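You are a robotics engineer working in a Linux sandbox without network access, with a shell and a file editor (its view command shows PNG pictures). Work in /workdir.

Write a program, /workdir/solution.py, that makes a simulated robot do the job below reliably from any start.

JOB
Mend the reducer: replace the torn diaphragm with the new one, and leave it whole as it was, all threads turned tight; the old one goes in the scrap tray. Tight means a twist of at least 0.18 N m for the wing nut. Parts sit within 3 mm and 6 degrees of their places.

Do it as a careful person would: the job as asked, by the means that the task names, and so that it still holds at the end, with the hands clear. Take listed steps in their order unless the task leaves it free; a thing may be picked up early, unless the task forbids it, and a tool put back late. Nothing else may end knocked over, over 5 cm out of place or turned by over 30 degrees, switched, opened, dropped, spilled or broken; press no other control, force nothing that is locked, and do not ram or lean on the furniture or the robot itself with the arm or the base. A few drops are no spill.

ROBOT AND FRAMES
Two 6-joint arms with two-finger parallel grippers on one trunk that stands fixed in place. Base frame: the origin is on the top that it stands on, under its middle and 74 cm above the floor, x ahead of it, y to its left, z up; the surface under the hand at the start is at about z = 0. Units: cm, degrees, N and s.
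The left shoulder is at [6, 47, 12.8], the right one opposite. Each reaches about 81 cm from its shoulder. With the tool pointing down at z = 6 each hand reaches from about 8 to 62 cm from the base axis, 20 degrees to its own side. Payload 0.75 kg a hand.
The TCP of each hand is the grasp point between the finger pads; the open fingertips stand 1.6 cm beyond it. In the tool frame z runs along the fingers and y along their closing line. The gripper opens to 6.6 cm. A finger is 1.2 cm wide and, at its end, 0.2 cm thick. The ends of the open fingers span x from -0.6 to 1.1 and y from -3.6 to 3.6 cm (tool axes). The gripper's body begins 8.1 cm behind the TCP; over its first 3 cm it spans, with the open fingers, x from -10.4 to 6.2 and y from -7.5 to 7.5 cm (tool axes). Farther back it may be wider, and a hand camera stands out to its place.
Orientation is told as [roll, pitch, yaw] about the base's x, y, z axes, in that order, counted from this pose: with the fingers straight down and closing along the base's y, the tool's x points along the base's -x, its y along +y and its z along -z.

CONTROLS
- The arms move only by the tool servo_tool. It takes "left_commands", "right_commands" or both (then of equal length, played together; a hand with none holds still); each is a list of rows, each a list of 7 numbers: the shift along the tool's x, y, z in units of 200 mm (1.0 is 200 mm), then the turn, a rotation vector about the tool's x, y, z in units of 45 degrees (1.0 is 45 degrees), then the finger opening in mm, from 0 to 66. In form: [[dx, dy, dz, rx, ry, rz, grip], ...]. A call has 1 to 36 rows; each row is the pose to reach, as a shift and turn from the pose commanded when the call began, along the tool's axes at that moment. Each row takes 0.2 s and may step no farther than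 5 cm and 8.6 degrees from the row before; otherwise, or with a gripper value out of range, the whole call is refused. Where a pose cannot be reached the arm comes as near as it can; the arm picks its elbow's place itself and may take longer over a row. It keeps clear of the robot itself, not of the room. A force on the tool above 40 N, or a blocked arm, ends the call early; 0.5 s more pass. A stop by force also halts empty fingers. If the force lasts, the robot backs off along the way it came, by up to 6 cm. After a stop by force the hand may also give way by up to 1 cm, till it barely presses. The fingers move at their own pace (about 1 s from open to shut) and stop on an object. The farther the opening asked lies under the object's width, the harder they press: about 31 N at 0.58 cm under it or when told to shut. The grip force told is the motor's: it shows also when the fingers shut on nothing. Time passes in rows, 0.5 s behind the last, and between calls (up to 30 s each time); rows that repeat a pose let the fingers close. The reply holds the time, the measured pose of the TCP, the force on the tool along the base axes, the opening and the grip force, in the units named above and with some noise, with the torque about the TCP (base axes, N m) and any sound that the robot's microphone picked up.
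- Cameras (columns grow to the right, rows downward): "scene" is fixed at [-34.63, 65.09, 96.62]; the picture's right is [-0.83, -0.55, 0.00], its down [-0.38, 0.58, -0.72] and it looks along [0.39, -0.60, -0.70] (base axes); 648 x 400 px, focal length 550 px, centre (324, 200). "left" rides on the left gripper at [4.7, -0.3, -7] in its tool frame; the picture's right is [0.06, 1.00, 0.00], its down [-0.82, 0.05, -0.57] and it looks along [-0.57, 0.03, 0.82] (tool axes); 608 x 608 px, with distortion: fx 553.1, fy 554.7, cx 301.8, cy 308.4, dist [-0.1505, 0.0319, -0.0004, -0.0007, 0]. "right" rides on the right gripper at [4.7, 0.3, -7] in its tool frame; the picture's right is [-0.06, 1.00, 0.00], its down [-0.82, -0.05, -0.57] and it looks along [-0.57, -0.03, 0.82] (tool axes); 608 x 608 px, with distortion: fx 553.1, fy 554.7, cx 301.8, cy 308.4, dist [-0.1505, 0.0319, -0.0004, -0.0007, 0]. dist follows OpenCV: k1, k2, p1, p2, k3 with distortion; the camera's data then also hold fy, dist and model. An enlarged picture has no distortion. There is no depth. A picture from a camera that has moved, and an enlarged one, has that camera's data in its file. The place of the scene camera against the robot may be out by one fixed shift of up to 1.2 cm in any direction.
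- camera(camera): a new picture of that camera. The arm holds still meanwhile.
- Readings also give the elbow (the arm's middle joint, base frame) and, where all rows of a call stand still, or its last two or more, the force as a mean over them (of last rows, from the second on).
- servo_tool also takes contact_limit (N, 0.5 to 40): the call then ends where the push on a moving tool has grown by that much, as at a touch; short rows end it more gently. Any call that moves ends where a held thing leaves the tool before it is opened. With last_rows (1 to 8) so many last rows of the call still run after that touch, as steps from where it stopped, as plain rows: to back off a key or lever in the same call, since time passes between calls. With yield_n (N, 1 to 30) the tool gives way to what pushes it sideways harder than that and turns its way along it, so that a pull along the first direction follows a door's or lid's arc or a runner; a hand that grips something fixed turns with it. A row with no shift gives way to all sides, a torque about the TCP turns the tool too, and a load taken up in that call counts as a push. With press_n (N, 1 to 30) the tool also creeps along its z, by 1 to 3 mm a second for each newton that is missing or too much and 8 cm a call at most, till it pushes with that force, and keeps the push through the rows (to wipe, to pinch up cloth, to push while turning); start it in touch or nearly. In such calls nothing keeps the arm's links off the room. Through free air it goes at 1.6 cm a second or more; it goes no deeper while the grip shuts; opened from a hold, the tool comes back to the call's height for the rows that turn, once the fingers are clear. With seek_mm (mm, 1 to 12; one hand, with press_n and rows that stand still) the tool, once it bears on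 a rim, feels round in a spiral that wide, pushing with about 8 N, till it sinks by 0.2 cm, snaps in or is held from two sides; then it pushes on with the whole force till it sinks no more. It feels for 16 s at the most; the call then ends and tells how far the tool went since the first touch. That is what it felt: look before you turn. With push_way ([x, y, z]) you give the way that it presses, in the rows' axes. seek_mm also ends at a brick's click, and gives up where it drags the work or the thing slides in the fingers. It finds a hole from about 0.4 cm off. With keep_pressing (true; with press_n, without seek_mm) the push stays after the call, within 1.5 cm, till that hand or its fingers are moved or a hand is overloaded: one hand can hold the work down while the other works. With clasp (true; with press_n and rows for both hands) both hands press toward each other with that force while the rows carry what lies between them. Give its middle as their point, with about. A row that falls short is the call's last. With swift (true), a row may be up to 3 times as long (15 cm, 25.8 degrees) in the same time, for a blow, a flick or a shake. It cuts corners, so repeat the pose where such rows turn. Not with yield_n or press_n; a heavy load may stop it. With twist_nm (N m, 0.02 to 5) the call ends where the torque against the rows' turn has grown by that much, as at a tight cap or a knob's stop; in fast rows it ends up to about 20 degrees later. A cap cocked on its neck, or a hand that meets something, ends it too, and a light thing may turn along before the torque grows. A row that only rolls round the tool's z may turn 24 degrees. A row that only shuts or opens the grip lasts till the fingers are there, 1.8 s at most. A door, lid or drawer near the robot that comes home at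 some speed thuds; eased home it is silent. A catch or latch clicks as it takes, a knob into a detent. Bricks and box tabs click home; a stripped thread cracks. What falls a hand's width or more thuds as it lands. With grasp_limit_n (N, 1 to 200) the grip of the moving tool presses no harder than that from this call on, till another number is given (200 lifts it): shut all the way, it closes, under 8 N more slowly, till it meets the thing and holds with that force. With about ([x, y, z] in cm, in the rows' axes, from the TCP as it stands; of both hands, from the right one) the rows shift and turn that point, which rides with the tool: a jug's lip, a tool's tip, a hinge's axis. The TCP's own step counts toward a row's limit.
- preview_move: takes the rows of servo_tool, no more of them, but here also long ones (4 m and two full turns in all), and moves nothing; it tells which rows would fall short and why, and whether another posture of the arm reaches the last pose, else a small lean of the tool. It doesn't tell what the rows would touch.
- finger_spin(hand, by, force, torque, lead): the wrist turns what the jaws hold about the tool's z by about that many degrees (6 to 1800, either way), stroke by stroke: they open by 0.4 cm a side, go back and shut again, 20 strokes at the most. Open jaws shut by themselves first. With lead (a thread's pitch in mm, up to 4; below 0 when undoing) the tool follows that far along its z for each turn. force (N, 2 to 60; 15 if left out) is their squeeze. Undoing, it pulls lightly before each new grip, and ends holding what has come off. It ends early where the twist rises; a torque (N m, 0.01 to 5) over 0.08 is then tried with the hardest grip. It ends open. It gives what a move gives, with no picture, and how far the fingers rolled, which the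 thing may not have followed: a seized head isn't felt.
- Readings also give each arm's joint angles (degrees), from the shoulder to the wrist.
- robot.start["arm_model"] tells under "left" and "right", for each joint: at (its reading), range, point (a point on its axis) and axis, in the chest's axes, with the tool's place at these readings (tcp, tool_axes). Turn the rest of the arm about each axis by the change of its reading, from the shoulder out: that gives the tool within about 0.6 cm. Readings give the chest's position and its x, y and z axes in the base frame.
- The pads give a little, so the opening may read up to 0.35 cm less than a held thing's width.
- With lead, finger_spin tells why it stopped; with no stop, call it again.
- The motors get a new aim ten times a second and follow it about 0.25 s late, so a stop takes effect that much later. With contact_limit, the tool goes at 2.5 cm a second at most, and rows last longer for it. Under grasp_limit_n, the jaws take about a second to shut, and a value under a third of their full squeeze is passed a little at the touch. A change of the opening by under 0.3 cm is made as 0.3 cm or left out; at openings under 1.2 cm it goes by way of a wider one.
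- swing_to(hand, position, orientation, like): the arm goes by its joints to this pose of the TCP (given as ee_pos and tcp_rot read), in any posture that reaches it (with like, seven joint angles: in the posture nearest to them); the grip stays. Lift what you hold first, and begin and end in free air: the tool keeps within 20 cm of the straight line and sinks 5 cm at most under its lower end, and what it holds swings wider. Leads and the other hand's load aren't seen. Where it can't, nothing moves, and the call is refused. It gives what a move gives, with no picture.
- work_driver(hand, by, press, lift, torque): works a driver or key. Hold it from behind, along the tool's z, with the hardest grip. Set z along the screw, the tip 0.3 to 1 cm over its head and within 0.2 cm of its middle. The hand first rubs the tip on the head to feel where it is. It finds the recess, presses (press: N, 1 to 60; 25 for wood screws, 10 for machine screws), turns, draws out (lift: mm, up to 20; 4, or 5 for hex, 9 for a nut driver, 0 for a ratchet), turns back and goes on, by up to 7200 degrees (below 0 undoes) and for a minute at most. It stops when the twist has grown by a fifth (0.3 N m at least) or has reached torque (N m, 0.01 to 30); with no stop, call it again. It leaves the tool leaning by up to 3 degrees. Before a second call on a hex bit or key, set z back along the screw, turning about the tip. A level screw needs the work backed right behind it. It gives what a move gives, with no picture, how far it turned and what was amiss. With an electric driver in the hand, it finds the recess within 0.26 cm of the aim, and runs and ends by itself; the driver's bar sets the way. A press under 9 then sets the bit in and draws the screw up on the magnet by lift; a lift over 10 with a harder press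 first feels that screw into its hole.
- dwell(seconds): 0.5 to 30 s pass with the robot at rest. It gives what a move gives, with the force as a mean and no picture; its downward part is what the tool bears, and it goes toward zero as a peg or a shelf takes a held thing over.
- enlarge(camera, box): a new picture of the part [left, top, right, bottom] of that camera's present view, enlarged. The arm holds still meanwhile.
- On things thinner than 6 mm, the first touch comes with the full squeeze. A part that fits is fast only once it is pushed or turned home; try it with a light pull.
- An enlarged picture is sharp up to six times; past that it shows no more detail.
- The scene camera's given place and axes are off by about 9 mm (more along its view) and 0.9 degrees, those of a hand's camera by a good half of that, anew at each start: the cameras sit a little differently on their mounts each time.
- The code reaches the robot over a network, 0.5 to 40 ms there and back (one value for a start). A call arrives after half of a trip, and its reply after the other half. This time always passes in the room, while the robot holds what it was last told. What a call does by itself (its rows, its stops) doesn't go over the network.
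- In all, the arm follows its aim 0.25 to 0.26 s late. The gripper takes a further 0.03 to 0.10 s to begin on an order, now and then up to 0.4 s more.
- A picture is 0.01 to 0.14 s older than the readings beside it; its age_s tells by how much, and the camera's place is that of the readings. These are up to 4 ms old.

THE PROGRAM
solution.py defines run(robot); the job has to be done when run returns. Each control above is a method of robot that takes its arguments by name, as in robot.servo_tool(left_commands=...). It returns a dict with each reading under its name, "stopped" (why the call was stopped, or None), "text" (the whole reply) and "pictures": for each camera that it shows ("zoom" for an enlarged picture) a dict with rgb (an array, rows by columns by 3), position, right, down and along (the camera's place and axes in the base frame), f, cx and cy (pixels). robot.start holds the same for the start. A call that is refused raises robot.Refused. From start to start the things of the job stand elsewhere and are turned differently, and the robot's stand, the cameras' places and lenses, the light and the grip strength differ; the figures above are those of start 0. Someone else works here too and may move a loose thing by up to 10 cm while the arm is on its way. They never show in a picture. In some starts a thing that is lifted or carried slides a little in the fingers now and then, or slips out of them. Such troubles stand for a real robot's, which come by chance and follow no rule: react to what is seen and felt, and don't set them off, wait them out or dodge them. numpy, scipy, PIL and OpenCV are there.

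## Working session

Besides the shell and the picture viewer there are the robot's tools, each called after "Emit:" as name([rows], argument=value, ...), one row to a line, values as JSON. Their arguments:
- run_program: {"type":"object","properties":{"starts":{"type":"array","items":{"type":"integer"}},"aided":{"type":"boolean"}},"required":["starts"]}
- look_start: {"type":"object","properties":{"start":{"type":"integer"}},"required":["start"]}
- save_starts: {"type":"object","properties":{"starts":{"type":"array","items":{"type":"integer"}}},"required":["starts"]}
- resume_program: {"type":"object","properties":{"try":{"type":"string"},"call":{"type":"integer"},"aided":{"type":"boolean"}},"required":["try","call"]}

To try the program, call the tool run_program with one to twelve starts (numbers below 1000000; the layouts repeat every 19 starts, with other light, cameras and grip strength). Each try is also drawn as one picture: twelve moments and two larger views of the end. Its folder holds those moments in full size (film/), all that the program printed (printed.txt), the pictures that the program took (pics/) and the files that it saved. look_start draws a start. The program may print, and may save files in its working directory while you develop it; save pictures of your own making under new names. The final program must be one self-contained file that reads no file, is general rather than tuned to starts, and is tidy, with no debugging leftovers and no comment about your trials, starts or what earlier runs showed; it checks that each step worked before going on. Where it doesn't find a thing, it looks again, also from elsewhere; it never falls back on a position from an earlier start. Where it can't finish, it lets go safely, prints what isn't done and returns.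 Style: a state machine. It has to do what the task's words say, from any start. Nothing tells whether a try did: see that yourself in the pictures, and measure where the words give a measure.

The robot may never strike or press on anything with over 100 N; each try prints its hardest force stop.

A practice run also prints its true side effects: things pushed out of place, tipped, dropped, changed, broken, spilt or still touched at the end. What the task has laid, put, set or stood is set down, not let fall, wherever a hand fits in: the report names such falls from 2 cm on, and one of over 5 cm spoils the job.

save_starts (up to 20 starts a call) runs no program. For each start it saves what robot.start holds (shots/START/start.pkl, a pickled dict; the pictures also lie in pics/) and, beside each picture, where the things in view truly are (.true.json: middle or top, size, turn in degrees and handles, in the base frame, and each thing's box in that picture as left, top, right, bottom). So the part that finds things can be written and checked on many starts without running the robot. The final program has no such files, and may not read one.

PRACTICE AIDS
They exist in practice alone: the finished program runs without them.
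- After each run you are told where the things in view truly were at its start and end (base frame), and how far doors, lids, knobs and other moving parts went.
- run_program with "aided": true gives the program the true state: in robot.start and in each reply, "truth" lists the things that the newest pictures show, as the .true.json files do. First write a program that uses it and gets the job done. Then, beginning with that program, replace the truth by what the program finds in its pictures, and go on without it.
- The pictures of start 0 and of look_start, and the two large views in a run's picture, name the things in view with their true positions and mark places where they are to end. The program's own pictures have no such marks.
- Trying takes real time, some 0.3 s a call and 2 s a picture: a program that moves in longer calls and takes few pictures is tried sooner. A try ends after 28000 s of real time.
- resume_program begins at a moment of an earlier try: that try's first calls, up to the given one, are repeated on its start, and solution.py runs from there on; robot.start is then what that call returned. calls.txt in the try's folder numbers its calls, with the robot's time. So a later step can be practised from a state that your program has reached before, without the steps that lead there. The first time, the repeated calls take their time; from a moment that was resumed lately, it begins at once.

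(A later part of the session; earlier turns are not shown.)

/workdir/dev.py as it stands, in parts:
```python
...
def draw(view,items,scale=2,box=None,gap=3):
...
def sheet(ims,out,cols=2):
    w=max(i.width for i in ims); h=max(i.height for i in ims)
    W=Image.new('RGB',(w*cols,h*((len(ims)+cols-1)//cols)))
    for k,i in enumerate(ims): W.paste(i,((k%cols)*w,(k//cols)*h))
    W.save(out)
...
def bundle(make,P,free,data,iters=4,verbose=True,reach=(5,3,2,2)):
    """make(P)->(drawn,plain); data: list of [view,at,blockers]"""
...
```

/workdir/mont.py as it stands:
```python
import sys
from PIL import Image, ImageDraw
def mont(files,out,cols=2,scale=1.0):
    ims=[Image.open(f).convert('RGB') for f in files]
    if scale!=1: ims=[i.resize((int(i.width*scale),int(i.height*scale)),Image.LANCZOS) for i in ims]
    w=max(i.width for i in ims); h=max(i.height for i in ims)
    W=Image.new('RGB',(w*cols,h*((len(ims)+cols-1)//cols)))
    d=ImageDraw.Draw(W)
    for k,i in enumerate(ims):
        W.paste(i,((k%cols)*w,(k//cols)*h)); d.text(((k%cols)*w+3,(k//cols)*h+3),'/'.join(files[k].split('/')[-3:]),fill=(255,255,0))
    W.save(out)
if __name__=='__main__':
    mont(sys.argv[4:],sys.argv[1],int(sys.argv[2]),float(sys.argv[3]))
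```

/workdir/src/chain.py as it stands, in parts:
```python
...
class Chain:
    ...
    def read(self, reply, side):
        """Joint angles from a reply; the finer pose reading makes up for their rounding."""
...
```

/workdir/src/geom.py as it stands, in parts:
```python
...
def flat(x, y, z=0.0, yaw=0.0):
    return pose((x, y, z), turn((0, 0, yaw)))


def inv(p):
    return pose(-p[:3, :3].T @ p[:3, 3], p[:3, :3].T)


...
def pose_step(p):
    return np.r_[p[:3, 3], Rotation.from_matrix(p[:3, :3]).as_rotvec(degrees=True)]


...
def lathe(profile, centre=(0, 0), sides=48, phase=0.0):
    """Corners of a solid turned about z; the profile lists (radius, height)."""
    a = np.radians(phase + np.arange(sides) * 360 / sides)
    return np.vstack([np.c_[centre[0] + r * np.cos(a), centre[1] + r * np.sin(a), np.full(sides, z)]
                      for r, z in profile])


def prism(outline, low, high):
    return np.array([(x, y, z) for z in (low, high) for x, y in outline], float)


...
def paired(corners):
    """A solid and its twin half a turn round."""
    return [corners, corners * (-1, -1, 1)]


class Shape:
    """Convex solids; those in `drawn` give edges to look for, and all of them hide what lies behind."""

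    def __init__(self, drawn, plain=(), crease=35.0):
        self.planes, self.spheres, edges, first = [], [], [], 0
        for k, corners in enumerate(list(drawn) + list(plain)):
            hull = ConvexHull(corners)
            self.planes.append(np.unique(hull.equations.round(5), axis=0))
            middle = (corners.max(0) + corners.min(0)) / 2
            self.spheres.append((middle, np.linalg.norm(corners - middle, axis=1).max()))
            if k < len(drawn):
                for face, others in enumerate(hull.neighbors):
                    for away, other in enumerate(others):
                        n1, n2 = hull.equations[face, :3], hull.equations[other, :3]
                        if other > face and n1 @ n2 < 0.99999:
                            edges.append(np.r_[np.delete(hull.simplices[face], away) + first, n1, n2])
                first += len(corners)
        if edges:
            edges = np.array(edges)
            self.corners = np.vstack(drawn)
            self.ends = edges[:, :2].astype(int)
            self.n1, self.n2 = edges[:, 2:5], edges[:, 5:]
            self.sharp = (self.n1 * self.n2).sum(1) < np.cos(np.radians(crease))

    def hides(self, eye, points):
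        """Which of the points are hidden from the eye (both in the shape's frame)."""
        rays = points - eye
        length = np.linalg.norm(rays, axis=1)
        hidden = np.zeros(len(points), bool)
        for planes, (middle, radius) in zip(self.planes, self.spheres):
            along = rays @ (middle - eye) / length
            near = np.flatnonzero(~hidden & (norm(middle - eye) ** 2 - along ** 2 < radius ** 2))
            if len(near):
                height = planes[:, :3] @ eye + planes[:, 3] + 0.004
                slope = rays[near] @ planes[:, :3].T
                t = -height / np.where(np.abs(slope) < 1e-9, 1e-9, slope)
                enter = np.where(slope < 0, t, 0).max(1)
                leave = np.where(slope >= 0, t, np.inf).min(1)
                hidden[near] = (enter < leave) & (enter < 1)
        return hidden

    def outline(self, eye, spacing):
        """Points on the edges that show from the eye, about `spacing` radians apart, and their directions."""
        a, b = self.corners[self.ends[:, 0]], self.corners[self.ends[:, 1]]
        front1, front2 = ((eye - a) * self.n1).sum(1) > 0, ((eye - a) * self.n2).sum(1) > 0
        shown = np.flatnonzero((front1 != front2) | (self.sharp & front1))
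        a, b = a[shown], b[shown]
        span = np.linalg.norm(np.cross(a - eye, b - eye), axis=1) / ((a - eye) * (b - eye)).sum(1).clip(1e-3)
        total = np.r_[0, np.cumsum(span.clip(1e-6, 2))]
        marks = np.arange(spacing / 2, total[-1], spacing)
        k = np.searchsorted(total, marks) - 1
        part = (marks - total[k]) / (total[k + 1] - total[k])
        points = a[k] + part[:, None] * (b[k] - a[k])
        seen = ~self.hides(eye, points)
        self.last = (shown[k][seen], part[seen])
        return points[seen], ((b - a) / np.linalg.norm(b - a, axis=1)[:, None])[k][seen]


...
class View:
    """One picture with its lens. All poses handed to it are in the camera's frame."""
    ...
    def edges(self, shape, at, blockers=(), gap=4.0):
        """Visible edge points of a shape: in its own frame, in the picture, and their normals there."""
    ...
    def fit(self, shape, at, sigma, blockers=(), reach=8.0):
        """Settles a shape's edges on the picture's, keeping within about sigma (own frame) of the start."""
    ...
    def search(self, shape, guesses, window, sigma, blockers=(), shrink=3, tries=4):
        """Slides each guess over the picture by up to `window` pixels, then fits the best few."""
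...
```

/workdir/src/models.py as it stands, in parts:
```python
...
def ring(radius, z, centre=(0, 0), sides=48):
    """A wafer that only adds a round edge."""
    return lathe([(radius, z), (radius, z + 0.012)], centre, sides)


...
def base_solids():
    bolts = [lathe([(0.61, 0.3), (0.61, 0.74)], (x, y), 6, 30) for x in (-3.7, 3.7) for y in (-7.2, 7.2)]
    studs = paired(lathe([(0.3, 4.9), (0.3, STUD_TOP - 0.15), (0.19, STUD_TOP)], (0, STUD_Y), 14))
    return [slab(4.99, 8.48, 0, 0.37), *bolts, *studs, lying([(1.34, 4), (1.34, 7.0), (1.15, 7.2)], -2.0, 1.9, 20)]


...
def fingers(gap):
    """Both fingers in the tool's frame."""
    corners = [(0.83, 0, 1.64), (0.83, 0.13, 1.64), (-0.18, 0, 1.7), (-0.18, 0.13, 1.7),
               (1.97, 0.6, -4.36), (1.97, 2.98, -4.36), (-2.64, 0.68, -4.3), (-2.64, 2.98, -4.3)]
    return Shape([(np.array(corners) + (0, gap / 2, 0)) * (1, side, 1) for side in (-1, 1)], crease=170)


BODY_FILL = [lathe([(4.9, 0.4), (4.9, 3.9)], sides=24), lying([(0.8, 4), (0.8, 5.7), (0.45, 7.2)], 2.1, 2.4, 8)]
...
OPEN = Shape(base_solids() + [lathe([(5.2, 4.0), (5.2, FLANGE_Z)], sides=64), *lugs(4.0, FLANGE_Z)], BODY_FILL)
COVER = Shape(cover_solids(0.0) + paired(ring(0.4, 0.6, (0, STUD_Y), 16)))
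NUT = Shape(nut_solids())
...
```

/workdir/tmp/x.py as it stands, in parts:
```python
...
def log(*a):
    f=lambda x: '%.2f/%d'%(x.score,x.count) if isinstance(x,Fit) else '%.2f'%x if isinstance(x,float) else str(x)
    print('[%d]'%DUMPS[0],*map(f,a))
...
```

View /workdir/tmp/m.png

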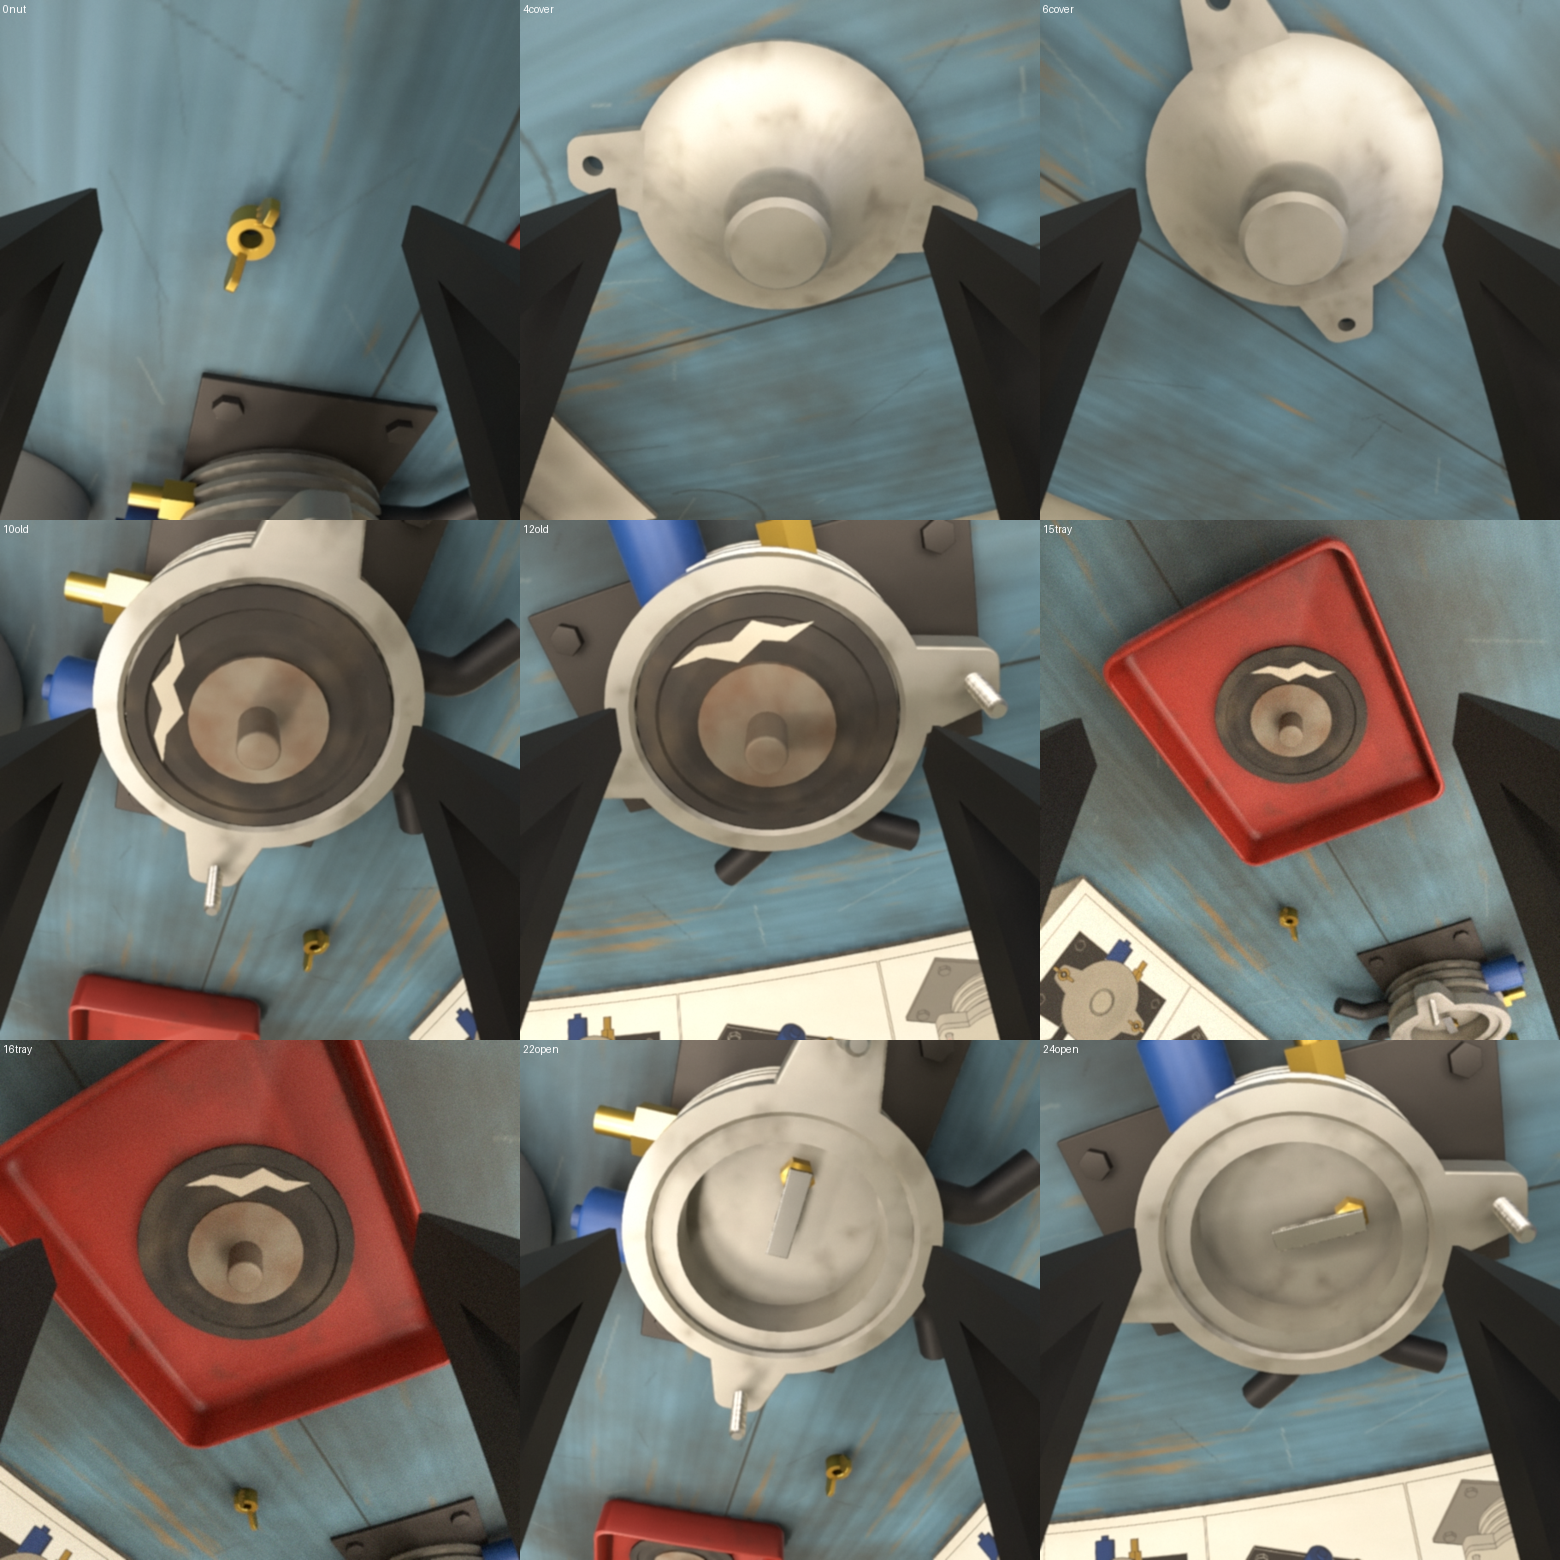

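```bash
cd /workdir; cat > t11.py <<'E'
from dev import *
from models import *
np.set_printoptions(suppress=True,precision=3,linewidth=200)
K=pickle.load(open('runs/025_start0/log.pkl','rb'))
def data_for(name,shape,at,extra=lambda k:[]):
    out=[]
    for k in K:
        if k['name']!=name: continue
        v=View(k['pic']); bl=[(fingers(k['gap']),inv(k['mount']))]+extra(k)
        f=v.search(shape,[inv(k['cam'])@at],30,[.5,.5,.5,2,2,3],bl,2)
        print(name,round(f.score,2),f.count,pose_step(inv(at)@k['cam']@f.at))
        out.append([v,f.at,bl])
    return out
def lugs2(P,low,high):
    a=np.radians(np.linspace(16,90,5))
    side=[(P['lx0'],4.55)]+list(zip(P['lx']+P['lr']*np.cos(a),P['ly']+P['lr']*np.sin(a)))
    return paired(prism(side+[(-x,y) for x,y in side],low,high))
which=sys.argv[1]
if which=='cover':
    D=data_for('cover',COVER,flat(32.3,36,0,150))
    def make(P):
        return ([lathe([(5.2,0),(5.2,P['t']),(4.0,P['d4']),(1.6,P['d1'])],sides=64),*lugs2(P,0,P['lt']),
          lathe([(P['kr'],1.5),(P['kr'],P['kc']),(P['kr2'],4.2)],sides=36),*paired(ring(P['hr'],P['lt'],(0,P['hy']),20))],[])
    P=dict(t=.6,d4=1.3,d1=2.3,lx0=1.72,lx=.43,lr=.6,ly=6.9,lt=.6,kr=1.6,kc=4.0,kr2=1.4,hr=.4,hy=6.6)
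    P=bundle(make,P,['t','d4','lx0','lx','lr','ly','lt','kr','kc','kr2','hr','hy'],D)
if which=='open':
    D=data_for('open',OPEN,flat(14.5,4))
    def make(P):
        return (base_solids()+[lathe([(5.2,P['lo']),(5.2,5.0)],sides=64),*lugs2(P,P['llo'],5.0),ring(P['r1'],5.0,sides=64),ring(P['r2'],5.0,sides=64)][:-1],BODY_FILL)
    P=dict(lo=4.2,llo=4.2,lx0=1.72,lx=.43,lr=.6,ly=6.9,r1=4.35,r2=3.6)
    P=bundle(make,P,['lo','llo','lx0','lx','lr','ly','r1'],D)
if which=='nut':
    D=data_for('nut',NUT,flat(10,19.2,0,-14))
    def make(P):
        wing=[(0.5,P['w0']),(P['y1'],P['z1']),(P['y2'],P['z2']),(P['y3'],P['z3']),(P['y4'],P['z4']),(0.5,P['w5'])]
        return ([lathe([(P['r'],0.0),(P['r'],P['h'])],sides=24),ring(P['hr'],P['h'],sides=16),*paired(np.array([(x,y,z) for y,z in wing for x in (-P['t'],P['t'])]))],[])
    P=dict(w0=.12,y1=1.19,z1=.4,y2=1.58,z2=1.09,y3=1.51,z3=1.6,y4=1.06,z4=1.69,w5=.89,r=.7,h=.9,hr=.35,t=.145)
    P=bundle(make,P,['y1','z1','y2','z2','y3','z3','y4','z4','w5','h','hr','t'],D)
if which=='tray':
    def rounded(hx,hy,r):
        a=np.radians(np.linspace(0,90,4))
        return [(sx*(hx-r+r*np.cos(t)),sy*(hy-r+r*np.sin(t))) for sx in (-1,1) for sy in (-1,1) for t in a]
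    def make(P):
        return ([np.vstack([prism(rounded(P['bx'],P['by'],P['r']),0,0.01)[:16],prism(rounded(6.5,7.5,P['r']),P['h'],P['h'])[:16]]),prism(rounded(P['ix'],P['iy'],P['ir']),P['h'],P['h']+.012)],[])
    P=dict(bx=6.45,by=7.45,r=.8,h=2.8,ix=6.2,iy=7.2,ir=.6)
    D=data_for('tray',Shape(*make(P)),flat(14.5,-27))
    P=bundle(make,P,['bx','by','r','h','ix','iy','ir'],D)
sh=Shape(*make(P))
for v,at,bl in D: f=v.fit(sh,at,[.3]*3+[1]*3,bl,3); print(round(f.score,2),f.count)
box=(180,130,430,380) if which=='nut' else (0,0,608,480)
sheet([draw(v,[(sh,at)]+bl,2.6 if which=='nut' else 1.3,box) for v,at,bl in (D if which=='nut' else D[1::2]+D[:1])],f'tmp/{which}.png',3 if which=='nut' else 2)
E
for w in cover open nut tray; do python3 t11.py $w; done
```

```text
cover 0.6 522 [-0.087 -0.024  0.02  -0.151  0.018  0.325]
cover 0.59 644 [-0.134  0.005 -0.036 -0.12   0.021  0.25 ]
cover 0.61 496 [-0.128 -0.034  0.011 -0.224  0.019  0.325]
cover 0.62 589 [-0.127 -0.02  -0.03  -0.13  -0.04   0.264]
cover 0.63 509 [-0.157 -0.008  0.015 -0.087  0.098  0.137]
cover 0.64 679 [-0.117  0.016 -0.032 -0.085 -0.021  0.17 ]
0 median 0.138 {'t': 0.573, 'd4': 1.3, 'lx0': 1.677, 'lx': 0.425, 'lr': 0.625, 'ly': 6.875, 'lt': 0.571, 'kr': 1.572, 'kc': 3.912, 'kr2': 1.395, 'hr': 0.355, 'hy': 6.581}
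1 median 0.118 {'t': 0.571, 'd4': 1.3, 'lx0': 1.677, 'lx': 0.427, 'lr': 0.622, 'ly': 6.878, 'lt': 0.568, 'kr': 1.553, 'kc': 3.877, 'kr2': 1.395, 'hr': 0.356, 'hy': 6.582}
2 median 0.086 {'t': 0.58, 'd4': 1.3, 'lx0': 1.676, 'lx': 0.428, 'lr': 0.62, 'ly': 6.877, 'lt': 0.578, 'kr': 1.557, 'kc': 3.824, 'kr2': 1.395, 'hr': 0.356, 'hy': 6.58}
3 median 0.086 {'t': 0.581, 'd4': 1.3, 'lx0': 1.676, 'lx': 0.429, 'lr': 0.62, 'ly': 6.877, 'lt': 0.579, 'kr': 1.56, 'kc': 3.759, 'kr2': 1.395, 'hr': 0.356, 'hy': 6.581}
0.66 468
0.63 562
0.67 444
0.66 507
0.7 451
0.71 593
open 0.57 716 [0.002 0.028 0.031 0.241 0.111 0.043]
open 0.51 669 [-0.023  0.005 -0.007  0.319  0.187  0.082]
open 0.58 865 [ 0.038  0.017  0.002  0.16  -0.026  0.041]
open 0.56 877 [ 0.012 -0.007 -0.005  0.095 -0.069 -0.109]
open 0.49 831 [ 0.027 -0.021  0.043  0.142 -0.156  0.011]
open 0.47 827 [-0.074 -0.024  0.004  0.09   0.295 -0.377]
0 median 0.364 {'lo': 4.121, 'llo': 3.745, 'lx0': 1.618, 'lx': 0.439, 'lr': 0.553, 'ly': 6.901, 'r1': 4.333}
1 median 0.263 {'lo': 4.117, 'llo': 3.729, 'lx0': 1.612, 'lx': 0.449, 'lr': 0.535, 'ly': 6.916, 'r1': 4.325}
2 median 0.184 {'lo': 4.127, 'llo': 3.74, 'lx0': 1.613, 'lx': 0.462, 'lr': 0.523, 'ly': 6.926, 'r1': 4.318}
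3 median 0.182 {'lo': 4.136, 'llo': 3.746, 'lx0': 1.616, 'lx': 0.451, 'lr': 0.536, 'ly': 6.914, 'r1': 4.314}
0.56 929
0.49 970
0.53 1088
0.53 1167
0.54 1047
0.48 1131
nut 0.76 160 [ 0.094  0.077 -0.049  0.012 -0.495  0.016]
nut 0.74 178 [ 0.135  0.09  -0.079  0.067 -0.413  0.23 ]
nut 0.72 167 [ 0.076  0.145  0.102  0.044  0.309 -0.376]
0 median 0.234 {'y1': 1.146, 'z1': 0.359, 'y2': 1.543, 'z2': 1.062, 'y3': 1.46, 'z3': 1.565, 'y4': 1.038, 'z4': 1.656, 'w5': 0.821, 'h': 0.842, 'hr': 0.335, 't': 0.139}
1 median 0.213 {'y1': 1.145, 'z1': 0.356, 'y2': 1.545, 'z2': 1.06, 'y3': 1.453, 'z3': 1.571, 'y4': 1.037, 'z4': 1.643, 'w5': 0.817, 'h': 0.836, 'hr': 0.334, 't': 0.139}
2 median 0.216 {'y1': 1.14, 'z1': 0.35, 'y2': 1.545, 'z2': 1.066, 'y3': 1.454, 'z3': 1.578, 'y4': 1.04, 'z4': 1.657, 'w5': 0.819, 'h': 0.837, 'hr': 0.333, 't': 0.139}
3 median 0.215 {'y1': 1.144, 'z1': 0.351, 'y2': 1.547, 'z2': 1.072, 'y3': 1.453, 'z3': 1.573, 'y4': 1.038, 'z4': 1.654, 'w5': 0.817, 'h': 0.836, 'hr': 0.334, 't': 0.139}
0.79 161
0.76 173
0.81 166
tray 0.56 833 [0.053 0.077 0.112 0.028 1.484 0.002]
tray 0.56 629 [ 0.117 -0.02  -0.023 -0.778 -0.223 -0.569]
tray 0.76 753 [ 0.207  0.194 -0.007 -0.439 -0.017  0.022]
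tray 0.66 712 [ 0.178  0.043 -0.025  0.235 -0.469 -0.369]
tray 0.65 788 [ 0.054  0.002 -0.088  0.075 -0.546 -0.035]
tray 0.57 1096 [ 0.174 -0.333 -0.149  0.632 -0.756  0.462]
0 median 0.327 {'bx': 6.444, 'by': 7.417, 'r': 0.993, 'h': 2.537, 'ix': 6.225, 'iy': 7.232, 'ir': 0.765}
1 median 0.241 {'bx': 6.432, 'by': 7.399, 'r': 0.994, 'h': 2.601, 'ix': 6.232, 'iy': 7.236, 'ir': 0.809}
2 median 0.211 {'bx': 6.429, 'by': 7.391, 'r': 0.996, 'h': 2.616, 'ix': 6.231, 'iy': 7.237, 'ir': 0.813}
3 median 0.215 {'bx': 6.428, 'by': 7.388, 'r': 1.005, 'h': 2.618, 'ix': 6.231, 'iy': 7.237, 'ir': 0.814}
0.63 824
0.63 617
0.81 744
0.84 700
0.73 776
0.68 1073
```

View /workdir/tmp/open.png

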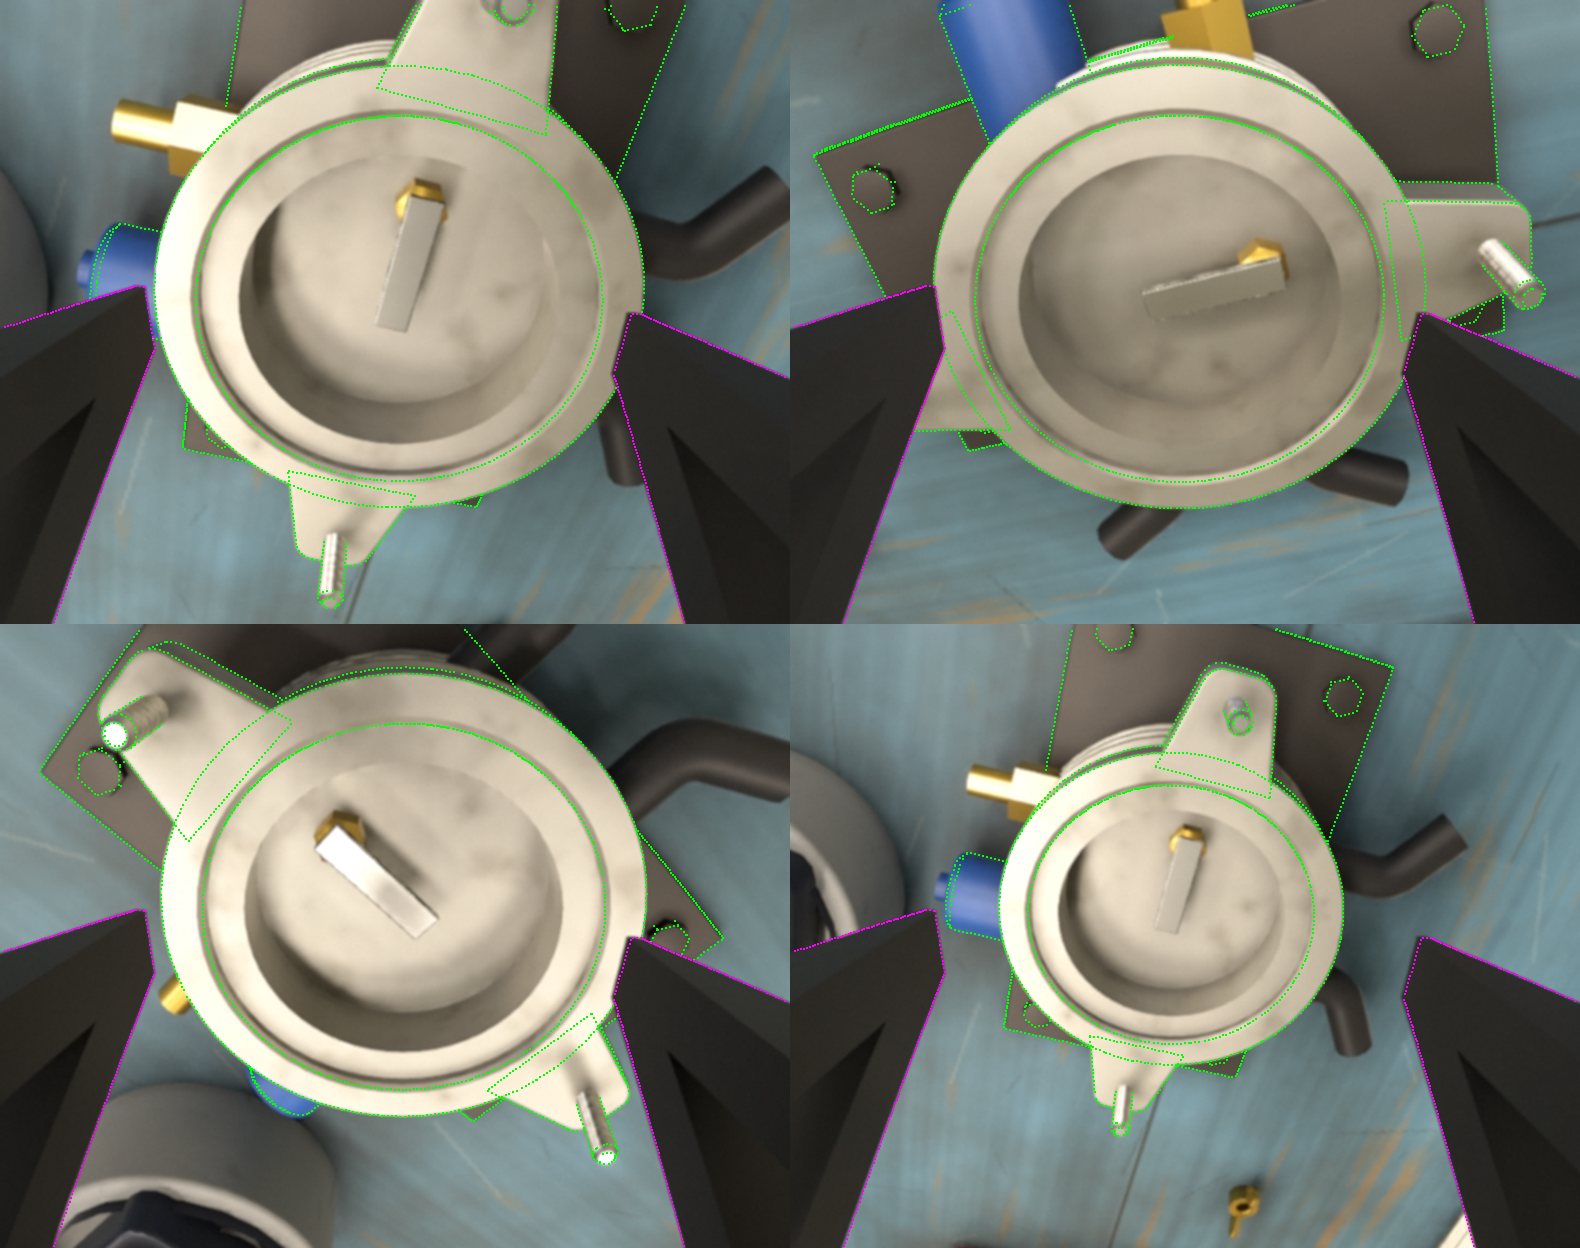

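View /workdir/tmp/cover.png

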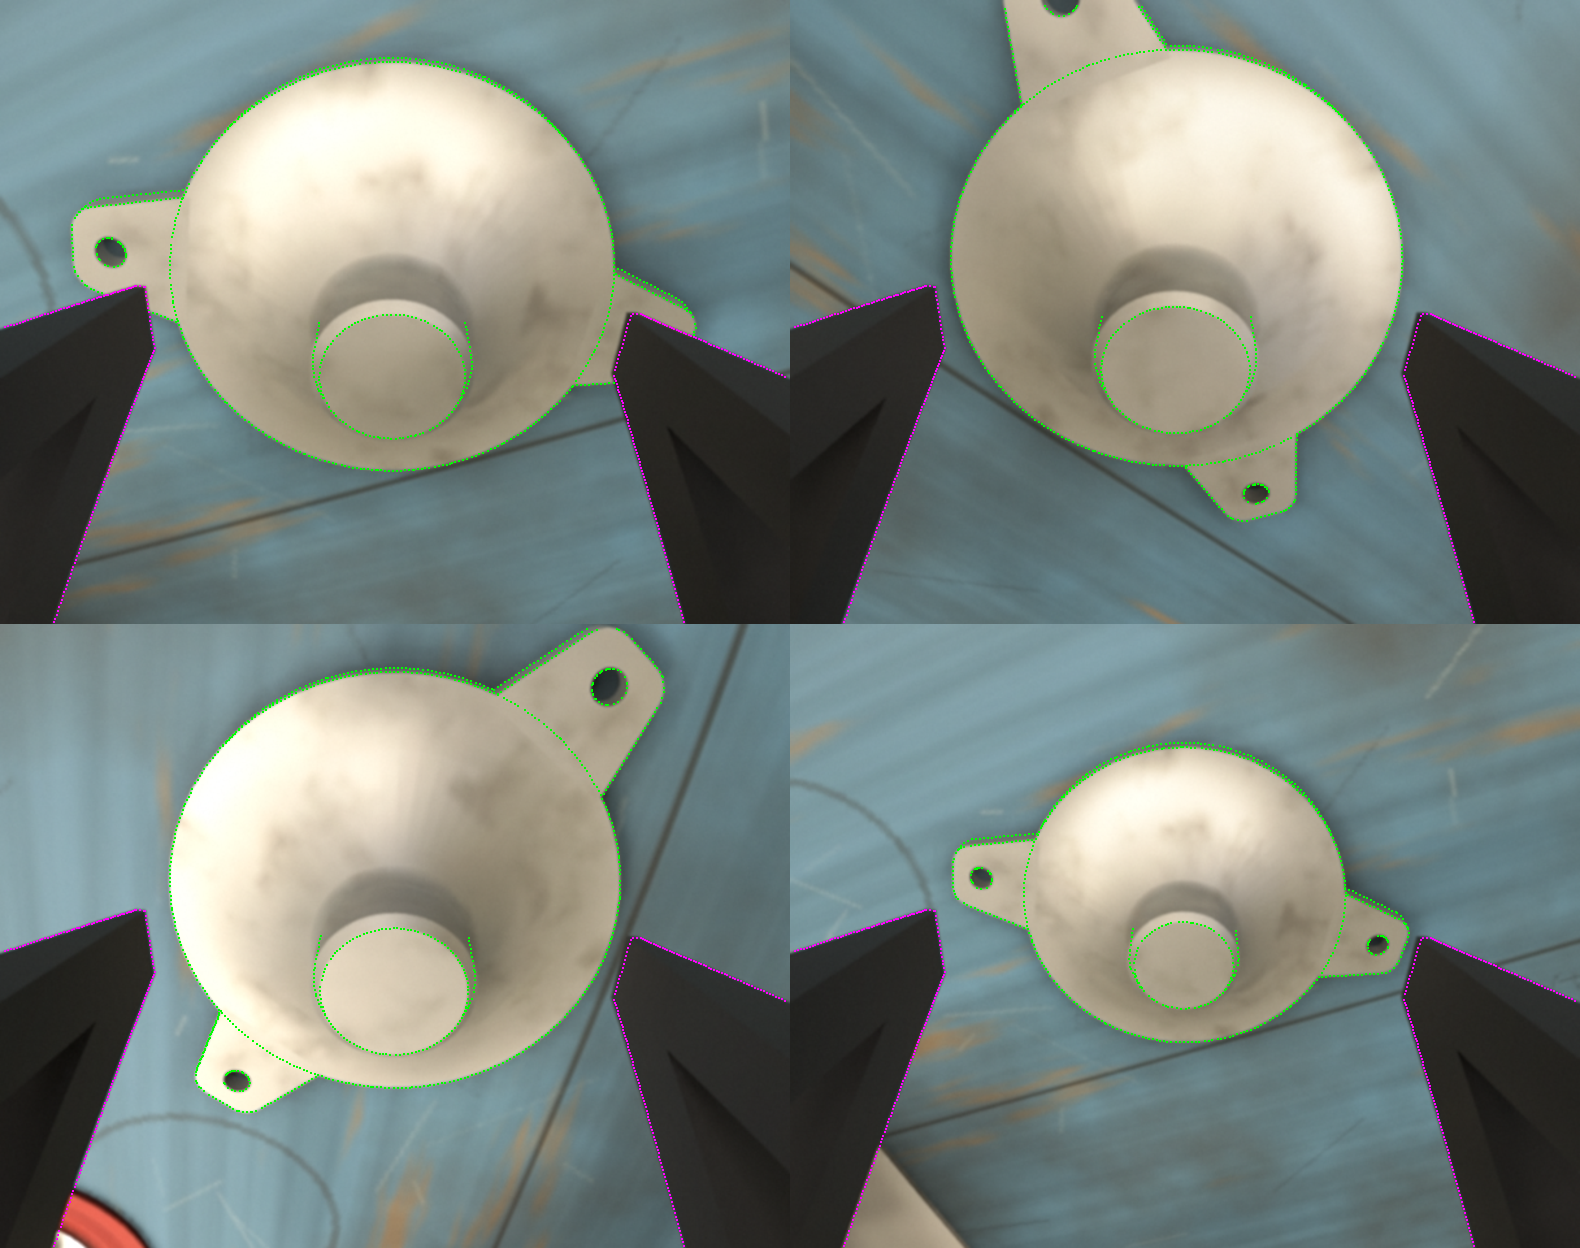

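```bash
cd /workdir; python3 - <<'E'
s=open('src/geom.py').read()
s=s.replace("edges.append(np.r_[np.delete(hull.simplices[face], away) + first, n1, n2])","edges.append(np.r_[np.delete(hull.simplices[face], away) + first, n1, n2, k])")
s=s.replace("self.n1, self.n2 = edges[:, 2:5], edges[:, 5:]","self.n1, self.n2, self.owner = edges[:, 2:5], edges[:, 5:8], edges[:, 8]")
s=s.replace('''    def hides(self, eye, points):
        """Which of the points are hidden from the eye (both in the shape's frame)."""''','''    def hides(self, eye, points, owners=-1):
        """Which of the points are hidden from the eye (both in the shape's frame) or lie on another solid."""''')
s=s.replace("for planes, (middle, radius) in zip(self.planes, self.spheres):","for k, (planes, (middle, radius)) in enumerate(zip(self.planes, self.spheres)):")
s=s.replace("height = planes[:, :3] @ eye + planes[:, 3] + 0.004","height = planes[:, :3] @ eye + planes[:, 3] + np.where(owners[near, None] == k, 0.004, -0.004)")
s=s.replace('''        hidden = np.zeros(len(points), bool)
''','''        hidden, owners = np.zeros(len(points), bool), np.broadcast_to(owners, len(points))
''')
s=s.replace("seen = ~self.hides(eye, points)","seen = ~self.hides(eye, points, self.owner[shown][k])")
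s=s.replace("crease=35.0","crease=32.0")
open('src/geom.py','w').write(s)
E
sed -i "s/\['t','d4','lx0','lx','lr','ly','lt','kr','kc','kr2','hr','hy'\]/['lx0','lx','lr','ly','kr','kc','kr2','hr','hy']/" t11.py
sed -i "s/ring(P\['r2'\],5.0,sides=64)\]\[:-1\],BODY_FILL)/ring(P['r2'],5.0,sides=64)][:-1],BODY_FILL)/" t11.py
python3 t11.py cover | tail -7; python3 t11.py open | tail -7; python3 mont.py tmp/m.png 2 0.55 tmp/tray.png tmp/cover.png
```

```text
3 median 0.084 {'lx0': 1.675, 'lx': 0.427, 'lr': 0.622, 'ly': 6.874, 'kr': 1.563, 'kc': 3.764, 'kr2': 1.398, 'hr': 0.356, 'hy': 6.578}
0.69 415
0.68 511
0.72 391
0.74 451
0.75 404
0.77 530
3 median 0.183 {'lo': 4.158, 'llo': 3.741, 'lx0': 1.609, 'lx': 0.449, 'lr': 0.543, 'ly': 6.901, 'r1': 4.431}
0.66 783
0.68 768
0.65 944
0.68 992
0.65 901
0.67 936
```

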